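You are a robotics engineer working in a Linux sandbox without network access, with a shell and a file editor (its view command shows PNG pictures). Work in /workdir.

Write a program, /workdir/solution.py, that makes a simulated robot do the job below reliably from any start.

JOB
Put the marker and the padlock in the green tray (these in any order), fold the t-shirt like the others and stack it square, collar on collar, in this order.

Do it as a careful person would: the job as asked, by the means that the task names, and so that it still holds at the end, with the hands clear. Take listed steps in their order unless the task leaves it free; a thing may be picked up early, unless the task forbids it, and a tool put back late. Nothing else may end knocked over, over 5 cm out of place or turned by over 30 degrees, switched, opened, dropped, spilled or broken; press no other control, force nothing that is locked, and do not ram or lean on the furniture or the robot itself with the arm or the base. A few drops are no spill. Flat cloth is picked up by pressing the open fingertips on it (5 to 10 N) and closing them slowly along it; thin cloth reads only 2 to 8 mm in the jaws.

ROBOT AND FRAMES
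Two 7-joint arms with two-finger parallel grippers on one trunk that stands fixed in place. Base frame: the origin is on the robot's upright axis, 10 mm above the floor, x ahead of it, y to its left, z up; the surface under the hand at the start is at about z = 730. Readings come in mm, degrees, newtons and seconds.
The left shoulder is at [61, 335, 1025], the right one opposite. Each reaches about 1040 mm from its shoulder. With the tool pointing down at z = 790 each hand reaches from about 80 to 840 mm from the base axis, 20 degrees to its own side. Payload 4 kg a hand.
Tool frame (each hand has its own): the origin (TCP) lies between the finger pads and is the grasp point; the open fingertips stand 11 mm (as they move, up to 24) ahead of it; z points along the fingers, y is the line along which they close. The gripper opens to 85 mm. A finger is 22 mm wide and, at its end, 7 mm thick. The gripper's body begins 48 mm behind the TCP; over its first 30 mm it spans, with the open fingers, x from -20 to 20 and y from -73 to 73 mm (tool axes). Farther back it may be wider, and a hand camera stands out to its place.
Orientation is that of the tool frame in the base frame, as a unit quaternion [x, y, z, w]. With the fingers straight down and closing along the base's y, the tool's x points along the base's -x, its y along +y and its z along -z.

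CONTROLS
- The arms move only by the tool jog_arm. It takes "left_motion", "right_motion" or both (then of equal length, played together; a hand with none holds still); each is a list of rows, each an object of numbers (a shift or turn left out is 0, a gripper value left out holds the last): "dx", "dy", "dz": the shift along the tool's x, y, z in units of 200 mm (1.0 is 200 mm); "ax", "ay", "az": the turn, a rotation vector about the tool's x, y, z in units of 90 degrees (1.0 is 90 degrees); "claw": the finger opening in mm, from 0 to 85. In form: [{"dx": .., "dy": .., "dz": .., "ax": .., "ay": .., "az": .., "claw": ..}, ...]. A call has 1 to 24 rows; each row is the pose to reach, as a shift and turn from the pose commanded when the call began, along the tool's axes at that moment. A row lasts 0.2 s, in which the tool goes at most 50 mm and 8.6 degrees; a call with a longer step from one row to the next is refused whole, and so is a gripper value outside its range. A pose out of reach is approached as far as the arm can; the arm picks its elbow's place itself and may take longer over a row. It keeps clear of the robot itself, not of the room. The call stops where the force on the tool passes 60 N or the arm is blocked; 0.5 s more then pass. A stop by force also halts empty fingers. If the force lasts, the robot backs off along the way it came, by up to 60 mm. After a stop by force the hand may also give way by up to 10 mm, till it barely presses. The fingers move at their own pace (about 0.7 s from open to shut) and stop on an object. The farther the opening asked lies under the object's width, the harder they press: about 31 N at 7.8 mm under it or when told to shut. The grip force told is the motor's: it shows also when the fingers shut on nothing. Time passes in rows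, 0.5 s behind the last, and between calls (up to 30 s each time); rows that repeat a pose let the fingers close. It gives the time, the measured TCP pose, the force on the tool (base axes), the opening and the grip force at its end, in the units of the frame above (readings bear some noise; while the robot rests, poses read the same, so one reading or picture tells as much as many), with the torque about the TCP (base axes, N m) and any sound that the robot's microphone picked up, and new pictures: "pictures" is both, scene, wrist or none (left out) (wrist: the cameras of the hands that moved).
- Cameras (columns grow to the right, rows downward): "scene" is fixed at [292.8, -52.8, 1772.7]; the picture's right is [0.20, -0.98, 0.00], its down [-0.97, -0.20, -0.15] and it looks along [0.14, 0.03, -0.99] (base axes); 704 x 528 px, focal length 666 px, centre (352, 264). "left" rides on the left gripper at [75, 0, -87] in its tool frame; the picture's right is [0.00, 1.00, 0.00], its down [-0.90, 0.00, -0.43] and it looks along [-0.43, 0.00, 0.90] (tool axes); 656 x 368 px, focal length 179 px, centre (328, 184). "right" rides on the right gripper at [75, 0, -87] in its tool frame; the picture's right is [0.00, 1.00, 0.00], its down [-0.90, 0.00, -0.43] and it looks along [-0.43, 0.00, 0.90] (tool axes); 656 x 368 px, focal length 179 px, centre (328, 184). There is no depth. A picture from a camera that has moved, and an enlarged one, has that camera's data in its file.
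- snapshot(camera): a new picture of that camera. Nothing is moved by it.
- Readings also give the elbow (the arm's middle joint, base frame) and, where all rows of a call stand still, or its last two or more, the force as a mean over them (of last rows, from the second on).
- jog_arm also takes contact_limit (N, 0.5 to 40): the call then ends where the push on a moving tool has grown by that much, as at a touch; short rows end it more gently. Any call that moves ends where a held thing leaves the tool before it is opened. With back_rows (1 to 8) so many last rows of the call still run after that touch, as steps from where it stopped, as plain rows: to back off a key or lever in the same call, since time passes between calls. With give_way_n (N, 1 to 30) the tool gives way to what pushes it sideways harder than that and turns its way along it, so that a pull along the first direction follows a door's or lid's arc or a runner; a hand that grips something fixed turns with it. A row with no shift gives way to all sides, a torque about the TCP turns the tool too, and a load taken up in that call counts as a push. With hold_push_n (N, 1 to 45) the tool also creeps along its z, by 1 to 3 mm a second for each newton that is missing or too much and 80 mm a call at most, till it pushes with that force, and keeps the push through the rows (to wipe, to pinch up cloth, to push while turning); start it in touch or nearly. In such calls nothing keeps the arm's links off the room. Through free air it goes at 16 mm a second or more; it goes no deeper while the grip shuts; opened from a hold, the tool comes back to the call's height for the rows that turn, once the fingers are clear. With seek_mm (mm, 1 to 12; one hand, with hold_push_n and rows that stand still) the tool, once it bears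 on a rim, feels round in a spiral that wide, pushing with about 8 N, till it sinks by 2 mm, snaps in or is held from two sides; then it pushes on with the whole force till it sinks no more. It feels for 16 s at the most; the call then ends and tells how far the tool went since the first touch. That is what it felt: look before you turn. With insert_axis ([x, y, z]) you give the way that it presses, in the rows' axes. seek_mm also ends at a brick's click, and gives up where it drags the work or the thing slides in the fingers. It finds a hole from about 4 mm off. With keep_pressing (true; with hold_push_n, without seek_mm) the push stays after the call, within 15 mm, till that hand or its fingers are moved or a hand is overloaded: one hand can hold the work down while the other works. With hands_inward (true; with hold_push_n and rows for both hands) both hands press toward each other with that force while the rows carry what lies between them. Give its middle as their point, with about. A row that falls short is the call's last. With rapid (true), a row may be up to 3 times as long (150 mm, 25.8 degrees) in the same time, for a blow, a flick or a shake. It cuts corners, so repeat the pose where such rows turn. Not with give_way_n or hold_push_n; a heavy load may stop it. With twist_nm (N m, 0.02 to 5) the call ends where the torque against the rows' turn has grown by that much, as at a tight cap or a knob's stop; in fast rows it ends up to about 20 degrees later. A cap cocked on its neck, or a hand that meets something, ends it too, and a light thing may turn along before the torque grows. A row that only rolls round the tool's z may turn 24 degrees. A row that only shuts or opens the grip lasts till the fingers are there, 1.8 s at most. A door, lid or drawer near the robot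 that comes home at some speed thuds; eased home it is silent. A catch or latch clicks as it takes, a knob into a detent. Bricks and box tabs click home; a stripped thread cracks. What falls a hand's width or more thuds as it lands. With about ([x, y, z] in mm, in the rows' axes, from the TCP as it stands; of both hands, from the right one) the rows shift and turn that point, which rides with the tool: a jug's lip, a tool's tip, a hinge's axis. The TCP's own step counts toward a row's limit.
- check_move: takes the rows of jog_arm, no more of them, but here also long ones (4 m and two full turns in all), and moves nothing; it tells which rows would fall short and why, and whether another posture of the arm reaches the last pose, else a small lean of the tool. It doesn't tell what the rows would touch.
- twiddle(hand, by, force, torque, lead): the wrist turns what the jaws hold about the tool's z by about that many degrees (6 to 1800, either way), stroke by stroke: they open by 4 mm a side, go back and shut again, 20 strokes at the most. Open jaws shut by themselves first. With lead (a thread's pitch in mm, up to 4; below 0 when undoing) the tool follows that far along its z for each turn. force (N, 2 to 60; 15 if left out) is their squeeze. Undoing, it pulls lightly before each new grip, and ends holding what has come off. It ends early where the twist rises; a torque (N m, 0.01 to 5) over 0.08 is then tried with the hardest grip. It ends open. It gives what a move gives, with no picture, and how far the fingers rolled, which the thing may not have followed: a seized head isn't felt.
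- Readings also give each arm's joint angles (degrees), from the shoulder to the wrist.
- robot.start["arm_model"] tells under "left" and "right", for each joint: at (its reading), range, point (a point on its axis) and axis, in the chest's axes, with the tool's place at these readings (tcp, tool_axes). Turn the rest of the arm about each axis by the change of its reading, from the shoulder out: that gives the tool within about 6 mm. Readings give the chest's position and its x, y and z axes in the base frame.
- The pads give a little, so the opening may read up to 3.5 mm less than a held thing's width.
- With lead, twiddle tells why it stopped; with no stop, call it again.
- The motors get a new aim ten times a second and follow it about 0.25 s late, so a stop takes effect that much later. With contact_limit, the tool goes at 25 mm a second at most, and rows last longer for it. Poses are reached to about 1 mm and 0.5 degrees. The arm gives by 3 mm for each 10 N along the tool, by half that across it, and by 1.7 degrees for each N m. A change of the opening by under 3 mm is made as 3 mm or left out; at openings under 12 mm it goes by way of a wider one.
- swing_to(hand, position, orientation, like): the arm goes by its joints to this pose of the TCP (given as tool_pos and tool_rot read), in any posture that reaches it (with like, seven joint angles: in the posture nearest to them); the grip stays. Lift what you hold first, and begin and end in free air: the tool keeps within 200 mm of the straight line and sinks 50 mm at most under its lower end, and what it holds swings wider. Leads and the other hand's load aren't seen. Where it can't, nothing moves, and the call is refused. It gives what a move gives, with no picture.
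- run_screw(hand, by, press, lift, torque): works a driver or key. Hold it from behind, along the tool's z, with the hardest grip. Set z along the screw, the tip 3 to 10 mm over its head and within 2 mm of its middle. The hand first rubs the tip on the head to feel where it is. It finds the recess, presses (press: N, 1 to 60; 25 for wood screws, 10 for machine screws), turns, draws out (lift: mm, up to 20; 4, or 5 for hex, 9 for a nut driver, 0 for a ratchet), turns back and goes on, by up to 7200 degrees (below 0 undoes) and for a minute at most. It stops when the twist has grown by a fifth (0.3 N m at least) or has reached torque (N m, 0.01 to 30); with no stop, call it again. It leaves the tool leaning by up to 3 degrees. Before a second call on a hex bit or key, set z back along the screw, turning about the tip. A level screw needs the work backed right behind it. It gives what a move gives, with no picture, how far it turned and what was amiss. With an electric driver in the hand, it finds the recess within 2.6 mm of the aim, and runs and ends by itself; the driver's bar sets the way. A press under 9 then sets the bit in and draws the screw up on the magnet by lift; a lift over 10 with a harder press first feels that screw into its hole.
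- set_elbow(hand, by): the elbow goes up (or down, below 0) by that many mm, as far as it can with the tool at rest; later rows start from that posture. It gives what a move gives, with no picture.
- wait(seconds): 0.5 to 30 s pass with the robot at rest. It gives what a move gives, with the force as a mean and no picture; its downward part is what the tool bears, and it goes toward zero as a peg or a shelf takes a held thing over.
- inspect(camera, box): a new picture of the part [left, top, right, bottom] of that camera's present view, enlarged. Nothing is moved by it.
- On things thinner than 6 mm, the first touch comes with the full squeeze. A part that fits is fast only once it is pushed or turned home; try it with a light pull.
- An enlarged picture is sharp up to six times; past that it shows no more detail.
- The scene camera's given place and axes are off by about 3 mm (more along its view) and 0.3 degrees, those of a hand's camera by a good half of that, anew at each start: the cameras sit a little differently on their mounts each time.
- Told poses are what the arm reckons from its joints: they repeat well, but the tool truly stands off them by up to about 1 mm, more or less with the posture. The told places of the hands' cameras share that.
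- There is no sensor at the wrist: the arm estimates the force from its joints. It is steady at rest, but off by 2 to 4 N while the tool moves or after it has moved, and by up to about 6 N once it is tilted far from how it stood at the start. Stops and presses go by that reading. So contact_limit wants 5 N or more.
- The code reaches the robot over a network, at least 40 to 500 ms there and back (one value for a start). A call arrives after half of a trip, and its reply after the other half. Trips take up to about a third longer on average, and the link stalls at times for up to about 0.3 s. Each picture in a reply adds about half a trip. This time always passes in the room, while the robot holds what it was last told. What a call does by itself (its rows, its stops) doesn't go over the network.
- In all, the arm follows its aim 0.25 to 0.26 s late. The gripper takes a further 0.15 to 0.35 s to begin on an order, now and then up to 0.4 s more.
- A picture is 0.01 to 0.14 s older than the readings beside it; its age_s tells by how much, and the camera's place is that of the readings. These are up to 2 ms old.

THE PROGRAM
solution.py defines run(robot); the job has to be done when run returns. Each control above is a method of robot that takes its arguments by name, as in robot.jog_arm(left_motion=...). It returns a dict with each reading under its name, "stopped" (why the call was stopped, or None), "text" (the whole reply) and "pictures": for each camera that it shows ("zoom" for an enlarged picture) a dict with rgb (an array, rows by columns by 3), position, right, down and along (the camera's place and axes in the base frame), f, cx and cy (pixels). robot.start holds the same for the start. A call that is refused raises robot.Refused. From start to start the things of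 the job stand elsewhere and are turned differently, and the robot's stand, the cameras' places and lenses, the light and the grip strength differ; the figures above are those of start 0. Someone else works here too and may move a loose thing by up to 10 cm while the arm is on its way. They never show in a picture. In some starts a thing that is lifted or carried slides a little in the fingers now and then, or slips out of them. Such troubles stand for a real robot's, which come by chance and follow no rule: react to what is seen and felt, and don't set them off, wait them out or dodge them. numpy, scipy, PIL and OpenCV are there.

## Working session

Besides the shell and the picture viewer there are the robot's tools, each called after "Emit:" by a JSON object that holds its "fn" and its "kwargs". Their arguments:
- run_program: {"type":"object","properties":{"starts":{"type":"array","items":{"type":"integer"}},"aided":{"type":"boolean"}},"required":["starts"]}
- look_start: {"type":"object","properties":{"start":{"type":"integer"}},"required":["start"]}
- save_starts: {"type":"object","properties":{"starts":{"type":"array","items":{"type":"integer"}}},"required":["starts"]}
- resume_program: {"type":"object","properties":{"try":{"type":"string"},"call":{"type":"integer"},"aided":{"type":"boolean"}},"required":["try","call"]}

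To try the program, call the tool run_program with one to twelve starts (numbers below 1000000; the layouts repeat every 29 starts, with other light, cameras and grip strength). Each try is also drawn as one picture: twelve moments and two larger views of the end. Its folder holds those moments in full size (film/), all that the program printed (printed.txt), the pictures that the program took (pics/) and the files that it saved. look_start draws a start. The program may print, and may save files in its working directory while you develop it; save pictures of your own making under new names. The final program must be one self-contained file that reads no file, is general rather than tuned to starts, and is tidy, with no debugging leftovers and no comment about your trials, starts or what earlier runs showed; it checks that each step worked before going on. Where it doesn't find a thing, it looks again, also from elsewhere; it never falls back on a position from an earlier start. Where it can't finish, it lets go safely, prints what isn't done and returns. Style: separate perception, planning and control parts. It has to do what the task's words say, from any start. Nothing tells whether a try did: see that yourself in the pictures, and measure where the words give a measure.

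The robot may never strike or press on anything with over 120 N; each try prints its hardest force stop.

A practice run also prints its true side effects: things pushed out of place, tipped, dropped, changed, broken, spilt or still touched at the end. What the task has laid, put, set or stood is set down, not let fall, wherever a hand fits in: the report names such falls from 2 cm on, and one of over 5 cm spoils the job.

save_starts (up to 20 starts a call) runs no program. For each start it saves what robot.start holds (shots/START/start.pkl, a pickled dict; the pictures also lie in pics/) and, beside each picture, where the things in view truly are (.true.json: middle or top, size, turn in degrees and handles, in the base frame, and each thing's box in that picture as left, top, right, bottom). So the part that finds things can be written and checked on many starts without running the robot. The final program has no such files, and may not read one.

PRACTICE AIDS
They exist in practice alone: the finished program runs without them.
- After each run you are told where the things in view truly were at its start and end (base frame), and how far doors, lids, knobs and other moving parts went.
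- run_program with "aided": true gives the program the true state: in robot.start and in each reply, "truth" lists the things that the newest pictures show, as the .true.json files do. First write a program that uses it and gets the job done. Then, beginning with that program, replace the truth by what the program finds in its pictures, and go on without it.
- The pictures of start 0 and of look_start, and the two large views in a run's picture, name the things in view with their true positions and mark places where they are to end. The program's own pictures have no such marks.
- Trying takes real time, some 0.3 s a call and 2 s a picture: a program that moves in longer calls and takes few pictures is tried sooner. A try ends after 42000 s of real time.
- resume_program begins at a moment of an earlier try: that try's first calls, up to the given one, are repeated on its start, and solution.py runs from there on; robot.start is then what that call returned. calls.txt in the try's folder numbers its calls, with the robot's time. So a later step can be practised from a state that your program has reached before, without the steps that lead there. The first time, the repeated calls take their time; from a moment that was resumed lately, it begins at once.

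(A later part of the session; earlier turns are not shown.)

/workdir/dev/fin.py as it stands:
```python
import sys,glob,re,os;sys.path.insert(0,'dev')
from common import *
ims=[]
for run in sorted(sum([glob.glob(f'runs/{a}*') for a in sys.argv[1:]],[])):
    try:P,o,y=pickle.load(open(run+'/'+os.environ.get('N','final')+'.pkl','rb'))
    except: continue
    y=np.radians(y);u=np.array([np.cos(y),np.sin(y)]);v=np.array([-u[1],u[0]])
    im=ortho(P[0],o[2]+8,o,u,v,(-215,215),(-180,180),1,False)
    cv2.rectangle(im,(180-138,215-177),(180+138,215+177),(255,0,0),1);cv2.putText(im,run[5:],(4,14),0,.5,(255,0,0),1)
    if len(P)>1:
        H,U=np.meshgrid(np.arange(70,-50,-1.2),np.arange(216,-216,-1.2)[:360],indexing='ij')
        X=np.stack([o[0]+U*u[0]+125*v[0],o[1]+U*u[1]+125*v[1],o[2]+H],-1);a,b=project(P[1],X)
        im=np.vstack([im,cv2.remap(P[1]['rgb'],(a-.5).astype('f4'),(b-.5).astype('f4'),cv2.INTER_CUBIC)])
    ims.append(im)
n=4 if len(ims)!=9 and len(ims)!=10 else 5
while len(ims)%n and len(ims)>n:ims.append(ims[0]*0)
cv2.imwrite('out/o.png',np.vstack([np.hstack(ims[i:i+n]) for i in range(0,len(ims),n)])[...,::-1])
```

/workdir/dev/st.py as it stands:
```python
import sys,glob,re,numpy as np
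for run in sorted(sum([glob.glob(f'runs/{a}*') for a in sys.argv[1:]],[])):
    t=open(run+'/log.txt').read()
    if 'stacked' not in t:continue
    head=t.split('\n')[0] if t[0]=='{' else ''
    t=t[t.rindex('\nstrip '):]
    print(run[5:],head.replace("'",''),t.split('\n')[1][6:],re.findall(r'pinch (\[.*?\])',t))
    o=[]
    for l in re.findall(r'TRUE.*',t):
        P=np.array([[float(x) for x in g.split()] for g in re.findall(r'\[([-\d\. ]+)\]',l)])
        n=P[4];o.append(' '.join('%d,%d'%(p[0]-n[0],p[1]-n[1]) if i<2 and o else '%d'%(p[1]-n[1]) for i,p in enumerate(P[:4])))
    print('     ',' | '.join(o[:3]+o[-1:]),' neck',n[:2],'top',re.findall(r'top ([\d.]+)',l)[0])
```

Emit:
{"fn": "run_program", "kwargs": {"starts": [0,5,1,18,9,24,12,2,8,16,6,22], "aided": true}}

```text
start 0: the program ran to its end; ended at 224 s after 105 calls; force stops 0; side effects: none; picture: runs/017_start0/film.png
truly, at the start (base frame, mm): marker middle [413.0, 58.0, 740.0], turned -25.0 degrees; finds top [553.0, 100.0, 734.0], turned -91.0 degrees; padlock middle [413.0, 250.0, 738.0], turned -57.0 degrees; blue t-shirt middle [683.0, -291.0, 733.0], its own corners (two of the hem, then the upper outer ends) [[313.0, -536.0, 732.0], [319.0, -39.0, 732.0], [870.0, 68.0, 732.0], [861.0, -656.0, 732.0]], the middle of its top edge [997.0, -295.0, 732.0], 100% lying open; green tray middle [553.0, 100.0, 745.0], turned -91.0 degrees
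truly, at the end (base frame, mm): marker middle [528.0, 90.0, 744.0], turned -91.0 degrees; finds top [552.0, 100.0, 734.0], turned -91.0 degrees; padlock middle [568.0, 142.0, 742.0], turned -180.0 degrees; blue t-shirt middle [463.0, -738.0, 784.0], its own corners (two of the hem, then the upper outer ends) [[622.0, -703.0, 789.0], [640.0, -775.0, 777.0], [518.0, -663.0, 791.0], [542.0, -832.0, 787.0]], the middle of its top edge [625.0, -707.0, 790.0], 23% lying open; folded blue t-shirt middle [478.0, -735.0, 760.0], turned -88.0 degrees; folded blue t-shirt middle [493.0, -732.0, 740.0], turned -89.0 degrees; green tray middle [552.0, 100.0, 745.0], turned -91.0 degrees
{'INSET': (56, 68)}
pinch [3.9, 3.2] [15. 15.]
want 135 crease 137 137
pinch [3.7, 2.8] [16. 18.]
flap edge 29.213296615090236
strip 695 x 232 hem 62 -169 shoulder 84 -153
pinch [7.6, 7.6] [14. 12.]
stacked [-5.  1.  8.] 0.0 350 263
over [ 3. 95.] [  6. 133.] ends 18 -3

start 5: the program ran to its end; ended at 219 s after 112 calls; force stops 0; side effects: none; picture: runs/017_start5/film.png
truly, at the start (base frame, mm): marker middle [364.0, 292.0, 743.0], turned -151.0 degrees; finds top [514.0, 214.0, 738.0], turned -90.0 degrees; padlock middle [398.0, 140.0, 742.0], turned -86.0 degrees; blue t-shirt middle [651.0, -175.0, 736.0], its own corners (two of the hem, then the upper outer ends) [[285.0, -426.0, 736.0], [282.0, 71.0, 736.0], [831.0, 188.0, 735.0], [836.0, -536.0, 735.0]], the middle of its top edge [964.0, -173.0, 735.0], 100% lying open; green tray middle [514.0, 214.0, 749.0], turned -90.0 degrees
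truly, at the end (base frame, mm): marker middle [490.0, 224.0, 747.0], turned 90.0 degrees; blue t-shirt middle [456.0, -622.0, 788.0], its own corners (two of the hem, then the upper outer ends) [[583.0, -591.0, 778.0], [615.0, -661.0, 778.0], [544.0, -626.0, 806.0], [541.0, -629.0, 783.0]], the middle of its top edge [627.0, -608.0, 775.0], 28% lying open; folded blue t-shirt middle [462.0, -620.0, 763.0], turned -85.0 degrees; folded blue t-shirt middle [477.0, -615.0, 743.0], turned -88.0 degrees; green tray middle [514.0, 214.0, 749.0], turned -90.0 degrees
{'INSET': (56, 68)}
Trying again: the fingers did not come down beside the marker.
pinch [4.3, 3.5] [14. 19.]
want 137 crease 139 132
pinch [4.1, 2.7] [17. 21.]
flap edge -76.50389067520405
strip 697 x 265 hem -12 -281 shoulder -20 -279
pinch [6.8, 7.6] [14. 13.]
stacked [5. 1. 8.] -0.1 364 276
over [ 10. 130.] [  9. 154.] ends 4 10

start 1: the program ran to its end; ended at 210 s after 105 calls; force stops 0; side effects: none; picture: runs/017_start1/film.png
truly, at the start (base frame, mm): marker middle [473.0, 297.0, 743.0], turned -158.0 degrees; finds top [528.0, 100.0, 737.0], turned -93.0 degrees; padlock middle [325.0, 147.0, 741.0], turned -35.0 degrees; blue t-shirt middle [643.0, -297.0, 736.0], its own corners (two of the hem, then the upper outer ends) [[264.0, -526.0, 735.0], [289.0, -30.0, 735.0], [843.0, 56.0, 735.0], [807.0, -667.0, 735.0]], the middle of its top edge [956.0, -312.0, 735.0], 100% lying open; green tray middle [528.0, 100.0, 748.0], turned -93.0 degrees
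truly, at the end (base frame, mm): marker middle [504.0, 111.0, 747.0], turned 87.0 degrees; finds top [528.0, 100.0, 737.0], turned -93.0 degrees; padlock middle [542.0, 58.0, 745.0], turned -3.0 degrees; blue t-shirt middle [405.0, -708.0, 787.0], its own corners (two of the hem, then the upper outer ends) [[554.0, -686.0, 778.0], [563.0, -741.0, 780.0], [477.0, -683.0, 805.0], [483.0, -717.0, 778.0]], the middle of its top edge [575.0, -715.0, 774.0], 27% lying open; folded blue t-shirt middle [415.0, -710.0, 763.0], turned -91.0 degrees; folded blue t-shirt middle [430.0, -711.0, 742.0], turned -93.0 degrees; green tray middle [528.0, 100.0, 748.0], turned -93.0 degrees
{'INSET': (56, 68)}
pinch [4.3, 4.1] [11.  9.]
want 136 crease 137 137
pinch [4.1, 3.2] [10. 12.]
flap edge -78.65129061503384
strip 687 x 273 hem -31 -309 shoulder -5 -272
pinch [7.5, 8.1] [8. 9.]
stacked [4. 0. 8.] 0.5 358 276
over [  6. 120.] [  7. 101.] ends 6 6

start 18: the program ran to its end; ended at 215 s after 105 calls; force stops 0; side effects: none; picture: runs/017_start18/film.png
truly, at the start (base frame, mm): marker middle [376.0, 141.0, 745.0], turned -8.0 degrees; finds top [575.0, 166.0, 739.0], turned -95.0 degrees; padlock middle [433.0, 232.0, 743.0], turned 7.0 degrees; blue t-shirt middle [673.0, -235.0, 737.0], its own corners (two of the hem, then the upper outer ends) [[285.0, -448.0, 737.0], [331.0, 47.0, 737.0], [888.0, 109.0, 737.0], [821.0, -612.0, 736.0]], the middle of its top edge [985.0, -264.0, 737.0], 100% lying open; green tray middle [575.0, 166.0, 750.0], turned -95.0 degrees
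truly, at the end (base frame, mm): blue t-shirt middle [421.0, -668.0, 788.0], its own corners (two of the hem, then the upper outer ends) [[549.0, -652.0, 785.0], [559.0, -753.0, 791.0], [506.0, -666.0, 799.0], [502.0, -714.0, 781.0]], the middle of its top edge [597.0, -671.0, 776.0], 28% lying open; folded blue t-shirt middle [432.0, -669.0, 764.0], turned -92.0 degrees; folded blue t-shirt middle [447.0, -667.0, 744.0], turned -93.0 degrees; green tray middle [575.0, 166.0, 750.0], turned -95.0 degrees
{'INSET': (56, 68)}
pinch [4.8, 4.0] [13. 18.]
want 136 crease 138 136
pinch [3.2, 3.2] [16. 22.]
flap edge -74.38971482493761
strip 693 x 267 hem -4 -273 shoulder -2 -267
pinch [6.8, 6.4] [12. 12.]
stacked [1. 3. 8.] 1.3 364 282
over [ 21. 115.] [ 14. 117.] ends 14 8

start 9: the program ran to its end; ended at 245 s after 109 calls; force stops 0; side effects: none; picture: runs/017_start9/film.png
truly, at the start (base frame, mm): marker middle [336.0, 145.0, 747.0], turned -19.0 degrees; finds top [475.0, 200.0, 741.0], turned -91.0 degrees; padlock middle [356.0, 383.0, 745.0], turned 61.0 degrees; blue t-shirt middle [602.0, -193.0, 740.0], its own corners (two of the hem, then the upper outer ends) [[229.0, -434.0, 739.0], [240.0, 64.0, 739.0], [792.0, 165.0, 739.0], [776.0, -559.0, 739.0]], the middle of its top edge [915.0, -200.0, 739.0], 100% lying open; green tray middle [475.0, 200.0, 752.0], turned -91.0 degrees
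truly, at the end (base frame, mm): marker middle [450.0, 184.0, 751.0], turned -92.0 degrees; finds top [475.0, 200.0, 741.0], turned -91.0 degrees; padlock middle [491.0, 242.0, 749.0], turned -1.0 degrees; blue t-shirt middle [391.0, -644.0, 793.0], its own corners (two of the hem, then the upper outer ends) [[509.0, -626.0, 785.0], [546.0, -704.0, 782.0], [477.0, -655.0, 805.0], [477.0, -643.0, 789.0]], the middle of its top edge [564.0, -642.0, 778.0], 28% lying open; folded blue t-shirt middle [400.0, -642.0, 767.0], turned -88.0 degrees; green tray middle [475.0, 200.0, 752.0], turned -91.0 degrees; folded blue t-shirt middle [416.0, -639.0, 747.0], turned -90.0 degrees
{'INSET': (56, 68)}
pinch [5.2, 4.0] [16. 11.]
want 137 crease 140 132
pinch [3.6, 3.2] [19. 16.]
flap edge -76.26676646312576
strip 694 x 282 hem -8 -296 shoulder -9 -284
pinch [6.8, 7.5] [17. 16.]
stacked [ 2. -1.  8.] 0.1 359 285
over [ 7. 36.] [ 12. 150.] ends 4 6

start 24: the program ran to its end; ended at 188 s after 96 calls; force stops 0; side effects: none; picture: runs/017_start24/film.png
truly, at the start (base frame, mm): marker middle [443.0, 327.0, 740.0], turned -138.0 degrees; finds top [562.0, 257.0, 734.0], turned -95.0 degrees; padlock middle [343.0, 341.0, 738.0], turned -38.0 degrees; blue t-shirt middle [661.0, -143.0, 733.0], its own corners (two of the hem, then the upper outer ends) [[273.0, -358.0, 732.0], [318.0, 138.0, 732.0], [875.0, 201.0, 732.0], [810.0, -520.0, 732.0]], the middle of its top edge [973.0, -172.0, 732.0], 100% lying open; green tray middle [562.0, 257.0, 745.0], turned -95.0 degrees
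truly, at the end (base frame, mm): marker middle [542.0, 275.0, 744.0], turned -96.0 degrees; finds top [562.0, 257.0, 734.0], turned -95.0 degrees; padlock middle [575.0, 217.0, 742.0], turned -5.0 degrees; blue t-shirt middle [406.0, -537.0, 787.0], its own corners (two of the hem, then the upper outer ends) [[580.0, -472.0, 771.0], [544.0, -600.0, 774.0], [498.0, -612.0, 791.0], [485.0, -562.0, 779.0]], the middle of its top edge [568.0, -542.0, 771.0], 27% lying open; folded blue t-shirt middle [421.0, -557.0, 760.0], turned -94.0 degrees; folded blue t-shirt middle [439.0, -554.0, 740.0], turned -97.0 degrees; green tray middle [562.0, 257.0, 745.0], turned -95.0 degrees
{'INSET': (56, 68)}
pinch [3.5, 3.2] [14. 17.]
want 137 crease 148 128
pinch [2.6, 2.9] [16. 17.]
flap edge -86.97661418683376
strip 689 x 275 hem -2 -273 shoulder -21 -301
pinch [8.3, 6.4] [14. 11.]
stacked [-1.  7.  8.] 4.3 351 285
over [ 24. 102.] [   4. -103.] ends 20 2

start 12: the program ran to its end; ended at 221 s after 106 calls; force stops 0; side effects: none; picture: runs/017_start12/film.png
truly, at the start (base frame, mm): marker middle [387.0, 86.0, 741.0], turned -10.0 degrees; finds top [530.0, 196.0, 736.0], turned -86.0 degrees; padlock middle [394.0, 204.0, 740.0], turned 47.0 degrees; blue t-shirt middle [692.0, -183.0, 734.0], its own corners (two of the hem, then the upper outer ends) [[342.0, -457.0, 734.0], [308.0, 40.0, 734.0], [849.0, 190.0, 733.0], [898.0, -532.0, 733.0]], the middle of its top edge [1004.0, -162.0, 734.0], 100% lying open; green tray middle [530.0, 196.0, 747.0], turned -86.0 degrees
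truly, at the end (base frame, mm): marker middle [507.0, 181.0, 745.0], turned -86.0 degrees; blue t-shirt middle [507.0, -633.0, 785.0], its own corners (two of the hem, then the upper outer ends) [[632.0, -603.0, 773.0], [668.0, -681.0, 776.0], [589.0, -601.0, 797.0], [581.0, -639.0, 780.0]], the middle of its top edge [680.0, -611.0, 773.0], 27% lying open; folded blue t-shirt middle [517.0, -630.0, 761.0], turned -86.0 degrees; folded blue t-shirt middle [533.0, -632.0, 741.0], turned -88.0 degrees; green tray middle [530.0, 196.0, 747.0], turned -86.0 degrees
{'INSET': (62, 68), 'EASY_REACH': 950}
pinch [5.2, 4.0] [10. 16.]
want 136 crease 138 137
pinch [3.6, 3.6] [11. 18.]
flap edge -70.4489574605194
strip 689 x 260 hem -15 -274 shoulder -1 -262
pinch [7.9, 7.6] [8. 9.]
stacked [5. 1. 8.] 0.6 361 270
over [  8. 144.] [  9. 120.] ends 11 12

start 2: the program ran to its end; ended at 209 s after 99 calls; force stops 0; side effects: none; picture: runs/017_start2/film.png
truly, at the start (base frame, mm): marker middle [364.0, -14.0, 743.0], turned 15.0 degrees; finds top [543.0, 91.0, 738.0], turned -84.0 degrees; padlock middle [404.0, 234.0, 742.0], turned 116.0 degrees; blue t-shirt middle [717.0, -283.0, 736.0], its own corners (two of the hem, then the upper outer ends) [[377.0, -568.0, 736.0], [326.0, -73.0, 736.0], [861.0, 96.0, 735.0], [935.0, -625.0, 735.0]], the middle of its top edge [1028.0, -251.0, 735.0], 100% lying open; green tray middle [543.0, 91.0, 749.0], turned -84.0 degrees
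truly, at the end (base frame, mm): marker middle [521.0, 73.0, 747.0], turned -84.0 degrees; finds top [543.0, 91.0, 738.0], turned -84.0 degrees; padlock middle [554.0, 132.0, 746.0], turned 6.0 degrees; blue t-shirt middle [719.0, -192.0, 762.0], its own corners (two of the hem, then the upper outer ends) [[700.0, -168.0, 736.0], [679.0, -231.0, 735.0], [718.0, -200.0, 740.0], [684.0, -183.0, 735.0]], the middle of its top edge [726.0, -206.0, 735.0], 15% lying open; folded blue t-shirt middle [574.0, -746.0, 763.0], turned -84.0 degrees; folded blue t-shirt middle [591.0, -744.0, 743.0], turned -85.0 degrees; green tray middle [543.0, 91.0, 749.0], turned -84.0 degrees
{'INSET': (62, 68), 'EASY_REACH': 950}
pinch [3.8, 3.5] [15. 14.]
want 136 crease 133 136
pinch [3.2, 3.2] [17. 20.]
flap edge -73.024956946651
strip 696 x 261 hem -28 -286 shoulder -6 -272
pinch [7.7, 6.7] [15. 11.]
Not done: folding and stacking the t-shirt (a hand fell 15 mm short of its aim).

start 8: the program ran to its end; ended at 215 s after 105 calls; force stops 0; side effects: none; picture: runs/017_start8/film.png
truly, at the start (base frame, mm): marker middle [450.0, 163.0, 750.0], turned -1.0 degrees; finds top [611.0, 155.0, 744.0], turned -97.0 degrees; padlock middle [503.0, 260.0, 748.0], turned -59.0 degrees; blue t-shirt middle [698.0, -249.0, 742.0], its own corners (two of the hem, then the upper outer ends) [[304.0, -451.0, 742.0], [363.0, 43.0, 742.0], [923.0, 89.0, 742.0], [836.0, -630.0, 741.0]], the middle of its top edge [1009.0, -286.0, 742.0], 100% lying open; green tray middle [611.0, 155.0, 755.0], turned -97.0 degrees
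truly, at the end (base frame, mm): marker middle [585.0, 144.0, 754.0], turned -97.0 degrees; finds top [611.0, 155.0, 744.0], turned -97.0 degrees; padlock middle [630.0, 193.0, 752.0], turned 173.0 degrees; blue t-shirt middle [428.0, -658.0, 795.0], its own corners (two of the hem, then the upper outer ends) [[545.0, -652.0, 782.0], [572.0, -730.0, 786.0], [514.0, -661.0, 815.0], [521.0, -671.0, 802.0]], the middle of its top edge [599.0, -671.0, 781.0], 26% lying open; folded blue t-shirt middle [440.0, -656.0, 770.0], turned -97.0 degrees; folded blue t-shirt middle [454.0, -673.0, 749.0], turned -99.0 degrees; green tray middle [611.0, 155.0, 755.0], turned -97.0 degrees
{'INSET': (62, 68), 'EASY_REACH': 950}
pinch [3.5, 3.1] [ 9. 15.]
want 136 crease 136 137
pinch [3.1, 3.1] [11. 19.]
flap edge -58.00734694518633
strip 691 x 266 hem -3 -267 shoulder 7 -260
pinch [6.6, 5.9] [7. 9.]
stacked [-2. -0.  8.] 0.4 360 275
over [  9. 130.] [  9. 112.] ends 13 1

start 16: the program ran to its end; ended at 244 s after 109 calls; force stops 0; side effects: none; picture: runs/017_start16/film.png
truly, at the start (base frame, mm): marker middle [352.0, 183.0, 747.0], turned 27.0 degrees; finds top [504.0, 232.0, 742.0], turned -83.0 degrees; padlock middle [318.0, 302.0, 746.0], turned -59.0 degrees; blue t-shirt middle [683.0, -140.0, 740.0], its own corners (two of the hem, then the upper outer ends) [[347.0, -430.0, 739.0], [290.0, 64.0, 739.0], [822.0, 241.0, 739.0], [906.0, -478.0, 739.0]], the middle of its top edge [994.0, -104.0, 739.0], 100% lying open; green tray middle [504.0, 232.0, 753.0], turned -83.0 degrees
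truly, at the end (base frame, mm): marker middle [483.0, 219.0, 751.0], turned -83.0 degrees; finds top [504.0, 232.0, 742.0], turned -83.0 degrees; padlock middle [516.0, 277.0, 750.0], turned -173.0 degrees; blue t-shirt middle [520.0, -617.0, 790.0], its own corners (two of the hem, then the upper outer ends) [[654.0, -568.0, 784.0], [695.0, -670.0, 783.0], [592.0, -567.0, 794.0], [607.0, -626.0, 788.0]], the middle of its top edge [689.0, -587.0, 779.0], 27% lying open; folded blue t-shirt middle [530.0, -615.0, 767.0], turned -82.0 degrees; folded blue t-shirt middle [546.0, -614.0, 747.0], turned -84.0 degrees; green tray middle [504.0, 232.0, 753.0], turned -83.0 degrees
{'INSET': (62, 68), 'EASY_REACH': 950}
pinch [3.6, 3.6] [12. 16.]
want 136 crease 142 139
pinch [3.6, 2.9] [13. 16.]
flap edge -74.03184264885454
strip 690 x 259 hem -14 -276 shoulder -7 -261
pinch [7.3, 6.5] [11. 10.]
stacked [3. 0. 8.] 0.1 363 274
over [ 6. 86.] [  8. 124.] ends 12 10

start 6: the program ran to its end; ended at 210 s after 109 calls; force stops 0; side effects: none; picture: runs/017_start6/film.png
truly, at the start (base frame, mm): marker middle [335.0, 127.0, 750.0], turned -10.0 degrees; finds top [522.0, 230.0, 745.0], turned -85.0 degrees; padlock middle [356.0, 250.0, 749.0], turned 133.0 degrees; blue t-shirt middle [688.0, -148.0, 743.0], its own corners (two of the hem, then the upper outer ends) [[341.0, -426.0, 743.0], [302.0, 70.0, 743.0], [841.0, 227.0, 742.0], [898.0, -495.0, 742.0]], the middle of its top edge [1000.0, -124.0, 742.0], 100% lying open; green tray middle [522.0, 230.0, 756.0], turned -85.0 degrees
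truly, at the end (base frame, mm): marker middle [499.0, 216.0, 754.0], turned -86.0 degrees; padlock middle [534.0, 276.0, 753.0], turned 4.0 degrees; blue t-shirt middle [503.0, -604.0, 794.0], its own corners (two of the hem, then the upper outer ends) [[634.0, -563.0, 783.0], [666.0, -668.0, 789.0], [578.0, -563.0, 804.0], [590.0, -601.0, 785.0]], the middle of its top edge [674.0, -585.0, 782.0], 27% lying open; folded blue t-shirt middle [516.0, -598.0, 770.0], turned -83.0 degrees; folded blue t-shirt middle [532.0, -597.0, 750.0], turned -85.0 degrees; green tray middle [522.0, 230.0, 756.0], turned -85.0 degrees
{'INSET': (62, 68), 'EASY_REACH': 950}
pinch [4.1, 3.5] [13. 15.]
want 137 crease 140 140
pinch [3.5, 2.9] [14. 24.]
flap edge -72.43606770982656
strip 695 x 264 hem -15 -278 shoulder -3 -268
pinch [7.5, 6.4] [10. 11.]
stacked [-3. -3.  8.] -1.0 358 277
over [ 7. 71.] [ 11. 110.] ends 17 -0

start 22: the program ran to its end; ended at 232 s after 113 calls; force stops 0; side effects: none; picture: runs/017_start22/film.png
truly, at the start (base frame, mm): marker middle [377.0, 92.0, 751.0], turned 17.0 degrees; finds top [552.0, 131.0, 745.0], turned -94.0 degrees; padlock middle [408.0, 261.0, 749.0], turned 20.0 degrees; blue t-shirt middle [658.0, -268.0, 743.0], its own corners (two of the hem, then the upper outer ends) [[273.0, -489.0, 743.0], [310.0, 8.0, 743.0], [867.0, 80.0, 743.0], [813.0, -642.0, 743.0]], the middle of its top edge [970.0, -291.0, 743.0], 100% lying open; green tray middle [552.0, 131.0, 756.0], turned -94.0 degrees
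truly, at the end (base frame, mm): marker middle [527.0, 118.0, 755.0], turned -94.0 degrees; finds top [552.0, 131.0, 745.0], turned -94.0 degrees; padlock middle [569.0, 173.0, 753.0], turned -4.0 degrees; blue t-shirt middle [422.0, -687.0, 795.0], its own corners (two of the hem, then the upper outer ends) [[572.0, -662.0, 785.0], [579.0, -756.0, 785.0], [501.0, -652.0, 811.0], [490.0, -692.0, 795.0]], the middle of its top edge [596.0, -692.0, 782.0], 27% lying open; folded blue t-shirt middle [432.0, -686.0, 771.0], turned -91.0 degrees; folded blue t-shirt middle [447.0, -683.0, 750.0], turned -93.0 degrees; green tray middle [552.0, 131.0, 756.0], turned -94.0 degrees
{'INSET': (62, 68), 'EASY_REACH': 950}
pinch [3.9, 3.9] [12. 14.]
want 137 crease 141 130
pinch [4.4, 3.6] [12. 17.]
flap edge -70.33723669876218
strip 691 x 272 hem 3 -275 shoulder -9 -275
pinch [8.1, 7.5] [10. 10.]
stacked [1. 2. 8.] 0.4 365 271
over [  8. 144.] [ 7. 98.] ends 10 9
```

```bash
cd /workdir && python dev/fin.py 017; python dev/st.py 017 | sed 's/.*neck/neck/; s/}.*/}/' | paste - -; grep -c "short\|not seen" runs/017*/log.txt | tr '\n' ' '
```

```text
017_start0 {INSET: (56, 68)}	neck [148.  22.] top 34.5
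017_start1 {INSET: (56, 68)}	neck [162.  -3.] top 38.5
017_start12 {INSET: (62, 68), EASY_REACH: 950}	neck [166.   9.] top 37.5
017_start16 {INSET: (62, 68), EASY_REACH: 950}	neck [163.   5.] top 34.5
017_start18 {INSET: (56, 68)}	neck [166.   2.] top 37.5
017_start22 {INSET: (62, 68), EASY_REACH: 950}	neck [163.  -1.] top 39.5
017_start24 {INSET: (56, 68)}	neck [146.  28.] top 46.5
017_start5 {INSET: (56, 68)}	neck [167.   3.] top 43.5
017_start6 {INSET: (62, 68), EASY_REACH: 950}	neck [159.  -4.] top 42.5
017_start8 {INSET: (62, 68), EASY_REACH: 950}	neck [158.  11.] top 40.5
017_start9 {INSET: (56, 68)}	neck [168.  -3.] top 47.5
runs/017_start0/log.txt:0 runs/017_start1/log.txt:0 runs/017_start12/log.txt:1 runs/017_start16/log.txt:4 runs/017_start18/log.txt:0 runs/017_start2/log.txt:4 runs/017_start22/log.txt:8 runs/017_start24/log.txt:0 runs/017_start5/log.txt:0 runs/017_start6/log.txt:4 runs/017_start8/log.txt:0 runs/017_start9/log.txt:0 
```

View /workdir/out/o.png

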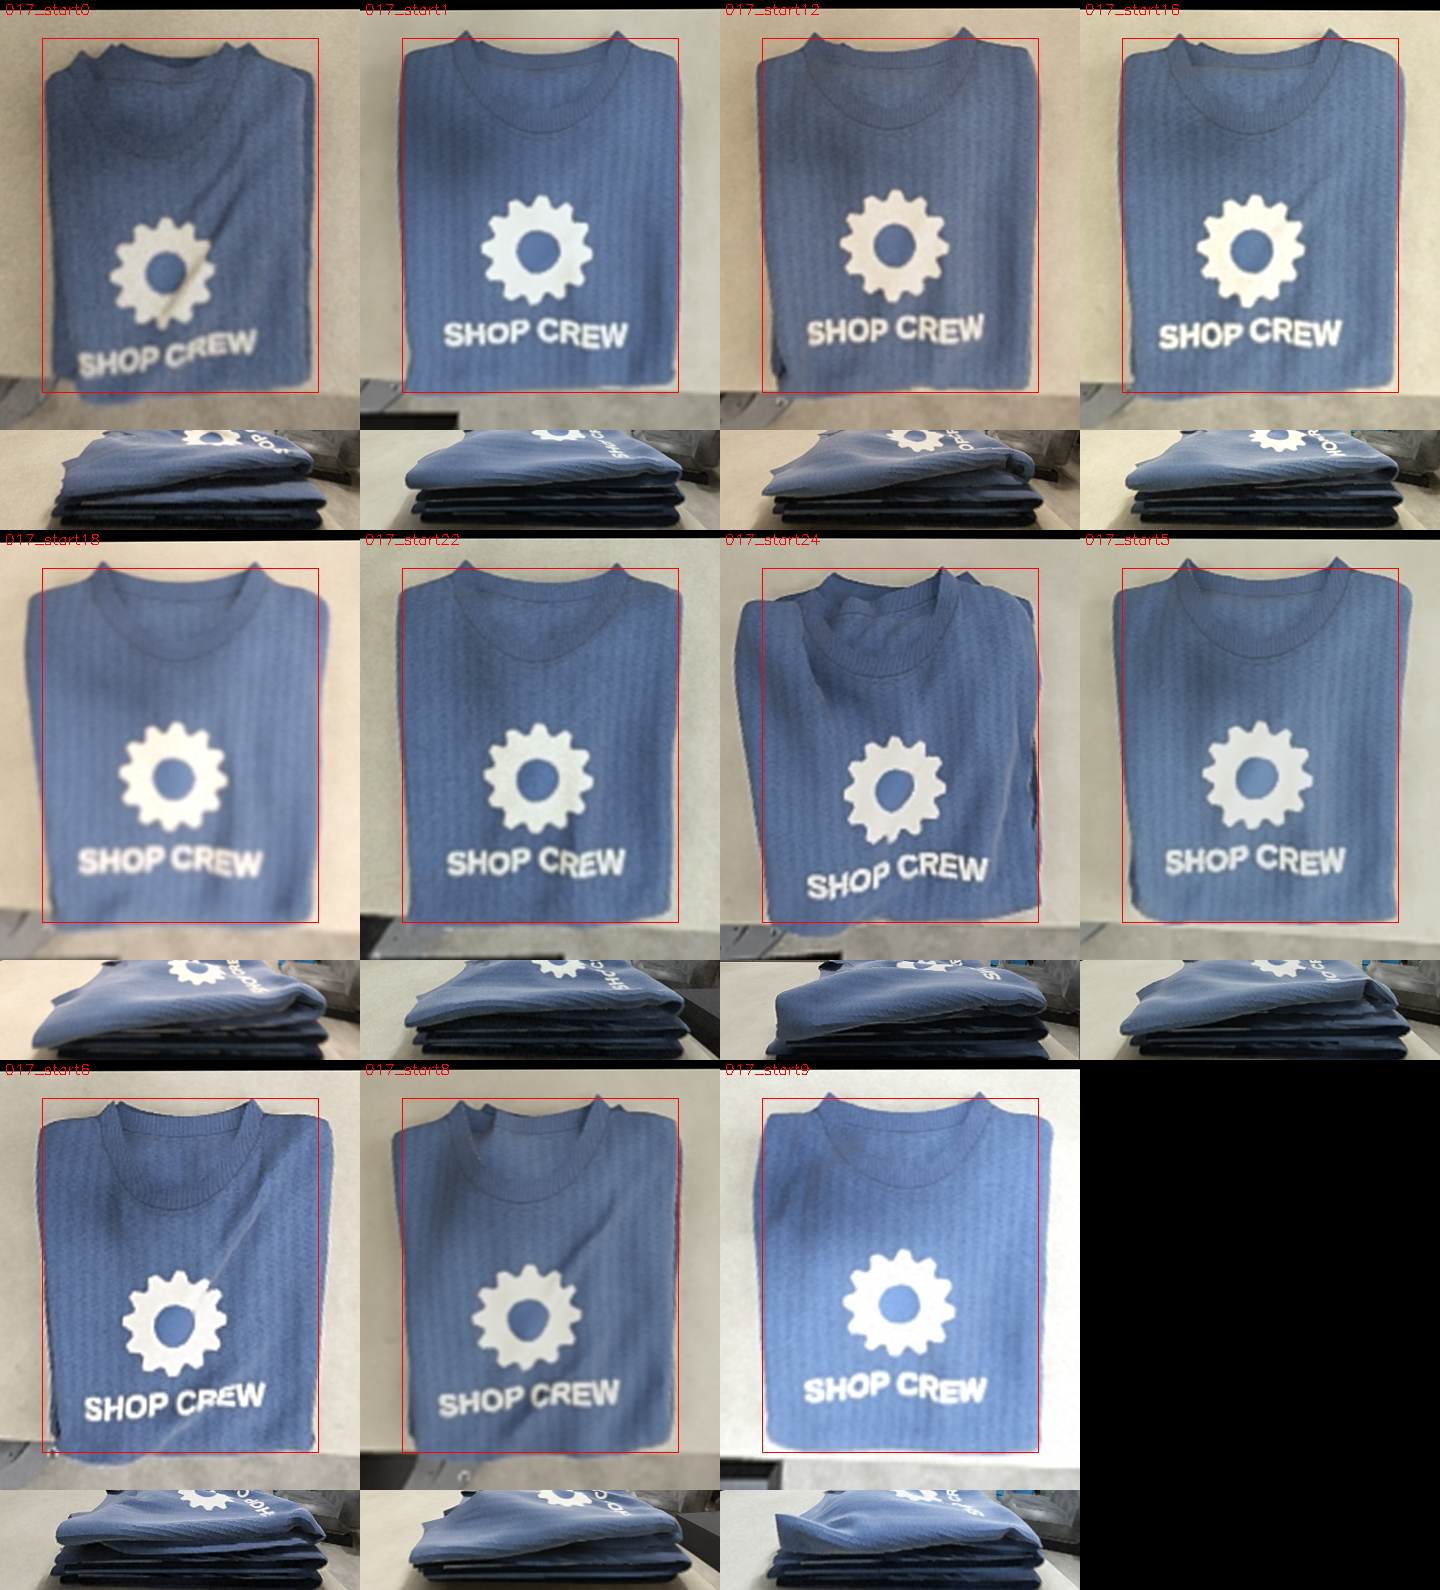

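```bash
cd /workdir; ls; ls dev dev/src runs | head -120; wc -l dev/src/*; cat dev/src/00_head.py dev/src/05_debug.py dev/src/10_geometry.py
```

```text
dev
log.txt
out
pics
runs
shots
solution.py
start0
dev:
L.py
build.py
cl.py
common.py
dry.py
e1.py
e2.py
e3.py
e4.py
e5.py
e6.py
e7.py
ed.py
fin.py
hooks.py
kin.py
lg.sh
lib0.py
mont.py
ov.py
per.py
sc.py
sheet.py
sheet2.py
src
src014
src016
st.py
t1.py
t2.py
t3.py
t4.py

dev/src:
00_head.py
05_debug.py
10_geometry.py
20_perception.py
30_planning.py
40_control.py
50_job.py

runs:
002_start1
004_start18
005_start18
006_start18
007_start18
008_start18
009_start18
010_start0
010_start1
010_start10
010_start16
010_start2
010_start21
010_start3
010_start5
011_start1
011_start2
012_start0
012_start14
012_start2
012_start20
012_start21
012_start3
012_start7
012_start9
013_start1
013_start10
013_start12
013_start18
013_start2
013_start20
013_start21
013_start24
013_start25
013_start3
013_start7
013_start9
014_start1
014_start10
014_start12
014_start18
014_start2
014_start20
014_start21
014_start24
014_start25
014_start3
014_start7
014_start9
015_start10
015_start12
015_start2
015_start20
015_start21
015_start23
015_start25
015_start3
015_start4
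015_start5
015_start6
015_start7
016_start0
016_start10
016_start12
016_start13
016_start14
016_start20
016_start21
016_start23
016_start25
016_start3
016_start4
016_start5
017_start0
017_start1
017_start12
   39 dev/src/00_head.py
   47 dev/src/05_debug.py
   40 dev/src/10_geometry.py
  268 dev/src/20_perception.py
  269 dev/src/30_planning.py
  155 dev/src/40_control.py
  314 dev/src/50_job.py
 1132 total
"""Put the marker and the padlock in the tray, then fold the t-shirt and stack it on its pile.

The shirt lies face down, the pile lies face up, and all collars point away from the robot.
So the shirt is folded in three two-handed moves:
  1. its left side is folded in;
  2. it is lifted by that crease and turned over onto its right side, which leaves a
     face-up strip with both sides tucked under;
  3. the strip is lifted by its middle, so that it hangs doubled, and is laid on the pile.

Parts: geometry, perception (pictures to places), planning (places to poses), control
(poses to robot calls) and the job itself. Units are mm, degrees and newtons.
"""
from collections import namedtuple
from contextlib import suppress

import cv2
import numpy as np
from scipy.spatial.transform import Rotation

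HANDS = ("left", "right")
UP = np.array([0.0, 0.0, 1.0])


class Trouble(Exception):
    """A step did not work; the message tells what was seen or felt."""


class NotSeen(Trouble):
    """The pictures do not show what was looked for."""


class Slipped(Trouble):
    """What a hand held has left its fingers."""


class FellShort(Trouble):
    """An arm did not get to the pose that was asked."""


import time, pickle, sys
np.set_printoptions(precision=0, suppress=True, linewidth=200)
T0 = time.time(); LOG = open("log.txt", "w"); NC = [0]
def log(*a):
    print(*a, file=LOG, flush=True)
def say(*a):
    print(*a); log(*a)
def trace(s, control, arguments, reply):
    NC[0] += 1; r = s.readings
    f = sys._getframe(2); names = []
    while f and f.f_code.co_name != "run": names.append(f.f_code.co_name); f = f.f_back
    n = len(arguments.get("left_motion", arguments.get("right_motion", [])))
    log(NC[0], "<".join(x for x in names if x != "play")[:40], n or "", "t=%.1f" % r["time"], "wall %.0f" % (time.time() - T0), reply.get("stopped") or "",
        *([] if control == "snapshot" else [f"{h[0]}{s.pose(h).tip} F{np.array(r[h+'_contact_force'])} w{s.opening(h)} q{np.array(r[h+'_joint angles'])}" for h in HANDS if h + "_motion" in arguments or arguments.get("hand") == h]))
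    for l in reply["text"].split("\n"):
        if l and not l.startswith(("time", "left", "right", "chest", "truth", "picture")): log("    !", l[:200])
def truths(s, word):
    return [t for t in s.readings.get("truth") or [] if word in t["name"]]


def report(job, frame):
    for t in job.arms.readings.get("truth") or []:
        if t["name"] == "blue t-shirt": log("   TRUE", *frame.local(t["own_corners"]), "neck", frame.local(t["neck"]), "top", t["top_z"] - frame.origin[2], {k: v for k, v in t.items() if k not in ("name", "centre", "corners", "own_corners", "neck", "top_z", "box")})
CLOTH = True
RESUME = None
HOOK = None
def checkpoint(job, *extra):
    def enc(x):
        if isinstance(x, Frame): return f"Frame({x.origin.round(1).tolist()},{x.yaw:.2f})"
        if isinstance(x, np.ndarray): return f"np.array({x.round(1).tolist()})"
        if hasattr(x, "_fields"): return type(x).__name__ + "(" + ",".join(map(enc, x)) + ")"
        return repr(float(x))
    with open("states.txt", "a") as f:
        print(NC[0], sys._getframe(1).f_code.co_name, "dict(" + ",".join(f"{k}={enc(v)}" for k, v in job.__dict__.items() if k not in ("arms", "extra")) + ",extra=[" + ",".join(map(enc, extra)) + "])", file=f)
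def debug_steps(job, steps):
    if RESUME: job.__dict__.update(eval(RESUME))
    if HOOK: return [("hook", lambda: globals()[HOOK](job))]
    return steps if CLOTH else steps[:2]
def final_views(job, name="final"):
    f = job.pile.frame
    P = job.view(right=viewpoint("right", f(0, 0), 330, f.yaw))
    if name != "returned":
        job.arms.move({"right": [reachable("right", f(0, 290, 200), tool(f.yaw - 90, 30))]})
        P += job.view(right=reachable("right", f(0, 260, 20), tool(f.yaw - 90, 65)))
    pickle.dump(([dict(p, rgb=np.asarray(p["rgb"])) for p in P], f.origin, f.yaw), open(name + ".pkl", "wb"))


# ---------------------------------------------------------------------------------------
# Geometry
# ---------------------------------------------------------------------------------------

def unit(vector):
    return np.asarray(vector, float) / np.linalg.norm(vector)


def bearing(vector):
    return float(np.degrees(np.arctan2(vector[1], vector[0])))


def nearest_angle(angle, wanted, period):
    """The angle that equals `angle` up to whole periods and is nearest to `wanted`."""
    return wanted + (angle - wanted + period / 2) % period - period / 2


def turn(axis, degrees):
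    return Rotation.from_rotvec(unit(axis) * degrees, degrees=True)


def ease(share):
    return share * share * (3 - 2 * share)


class Frame:
    """A level frame: u runs along its yaw, v to the left of that and h up."""

    def __init__(self, origin, yaw=0.0):
        self.origin, self.yaw = np.array(origin, float), float(yaw)
        self.axes = turn(UP, yaw).as_matrix().T
        self.ahead, self.left = self.axes[:2]

    def __call__(self, u, v, h=0.0):
        return self.origin + np.stack(np.broadcast_arrays(u, v, h), -1) @ self.axes

    def local(self, points):
        return (np.asarray(points) - self.origin) @ self.axes.T
```

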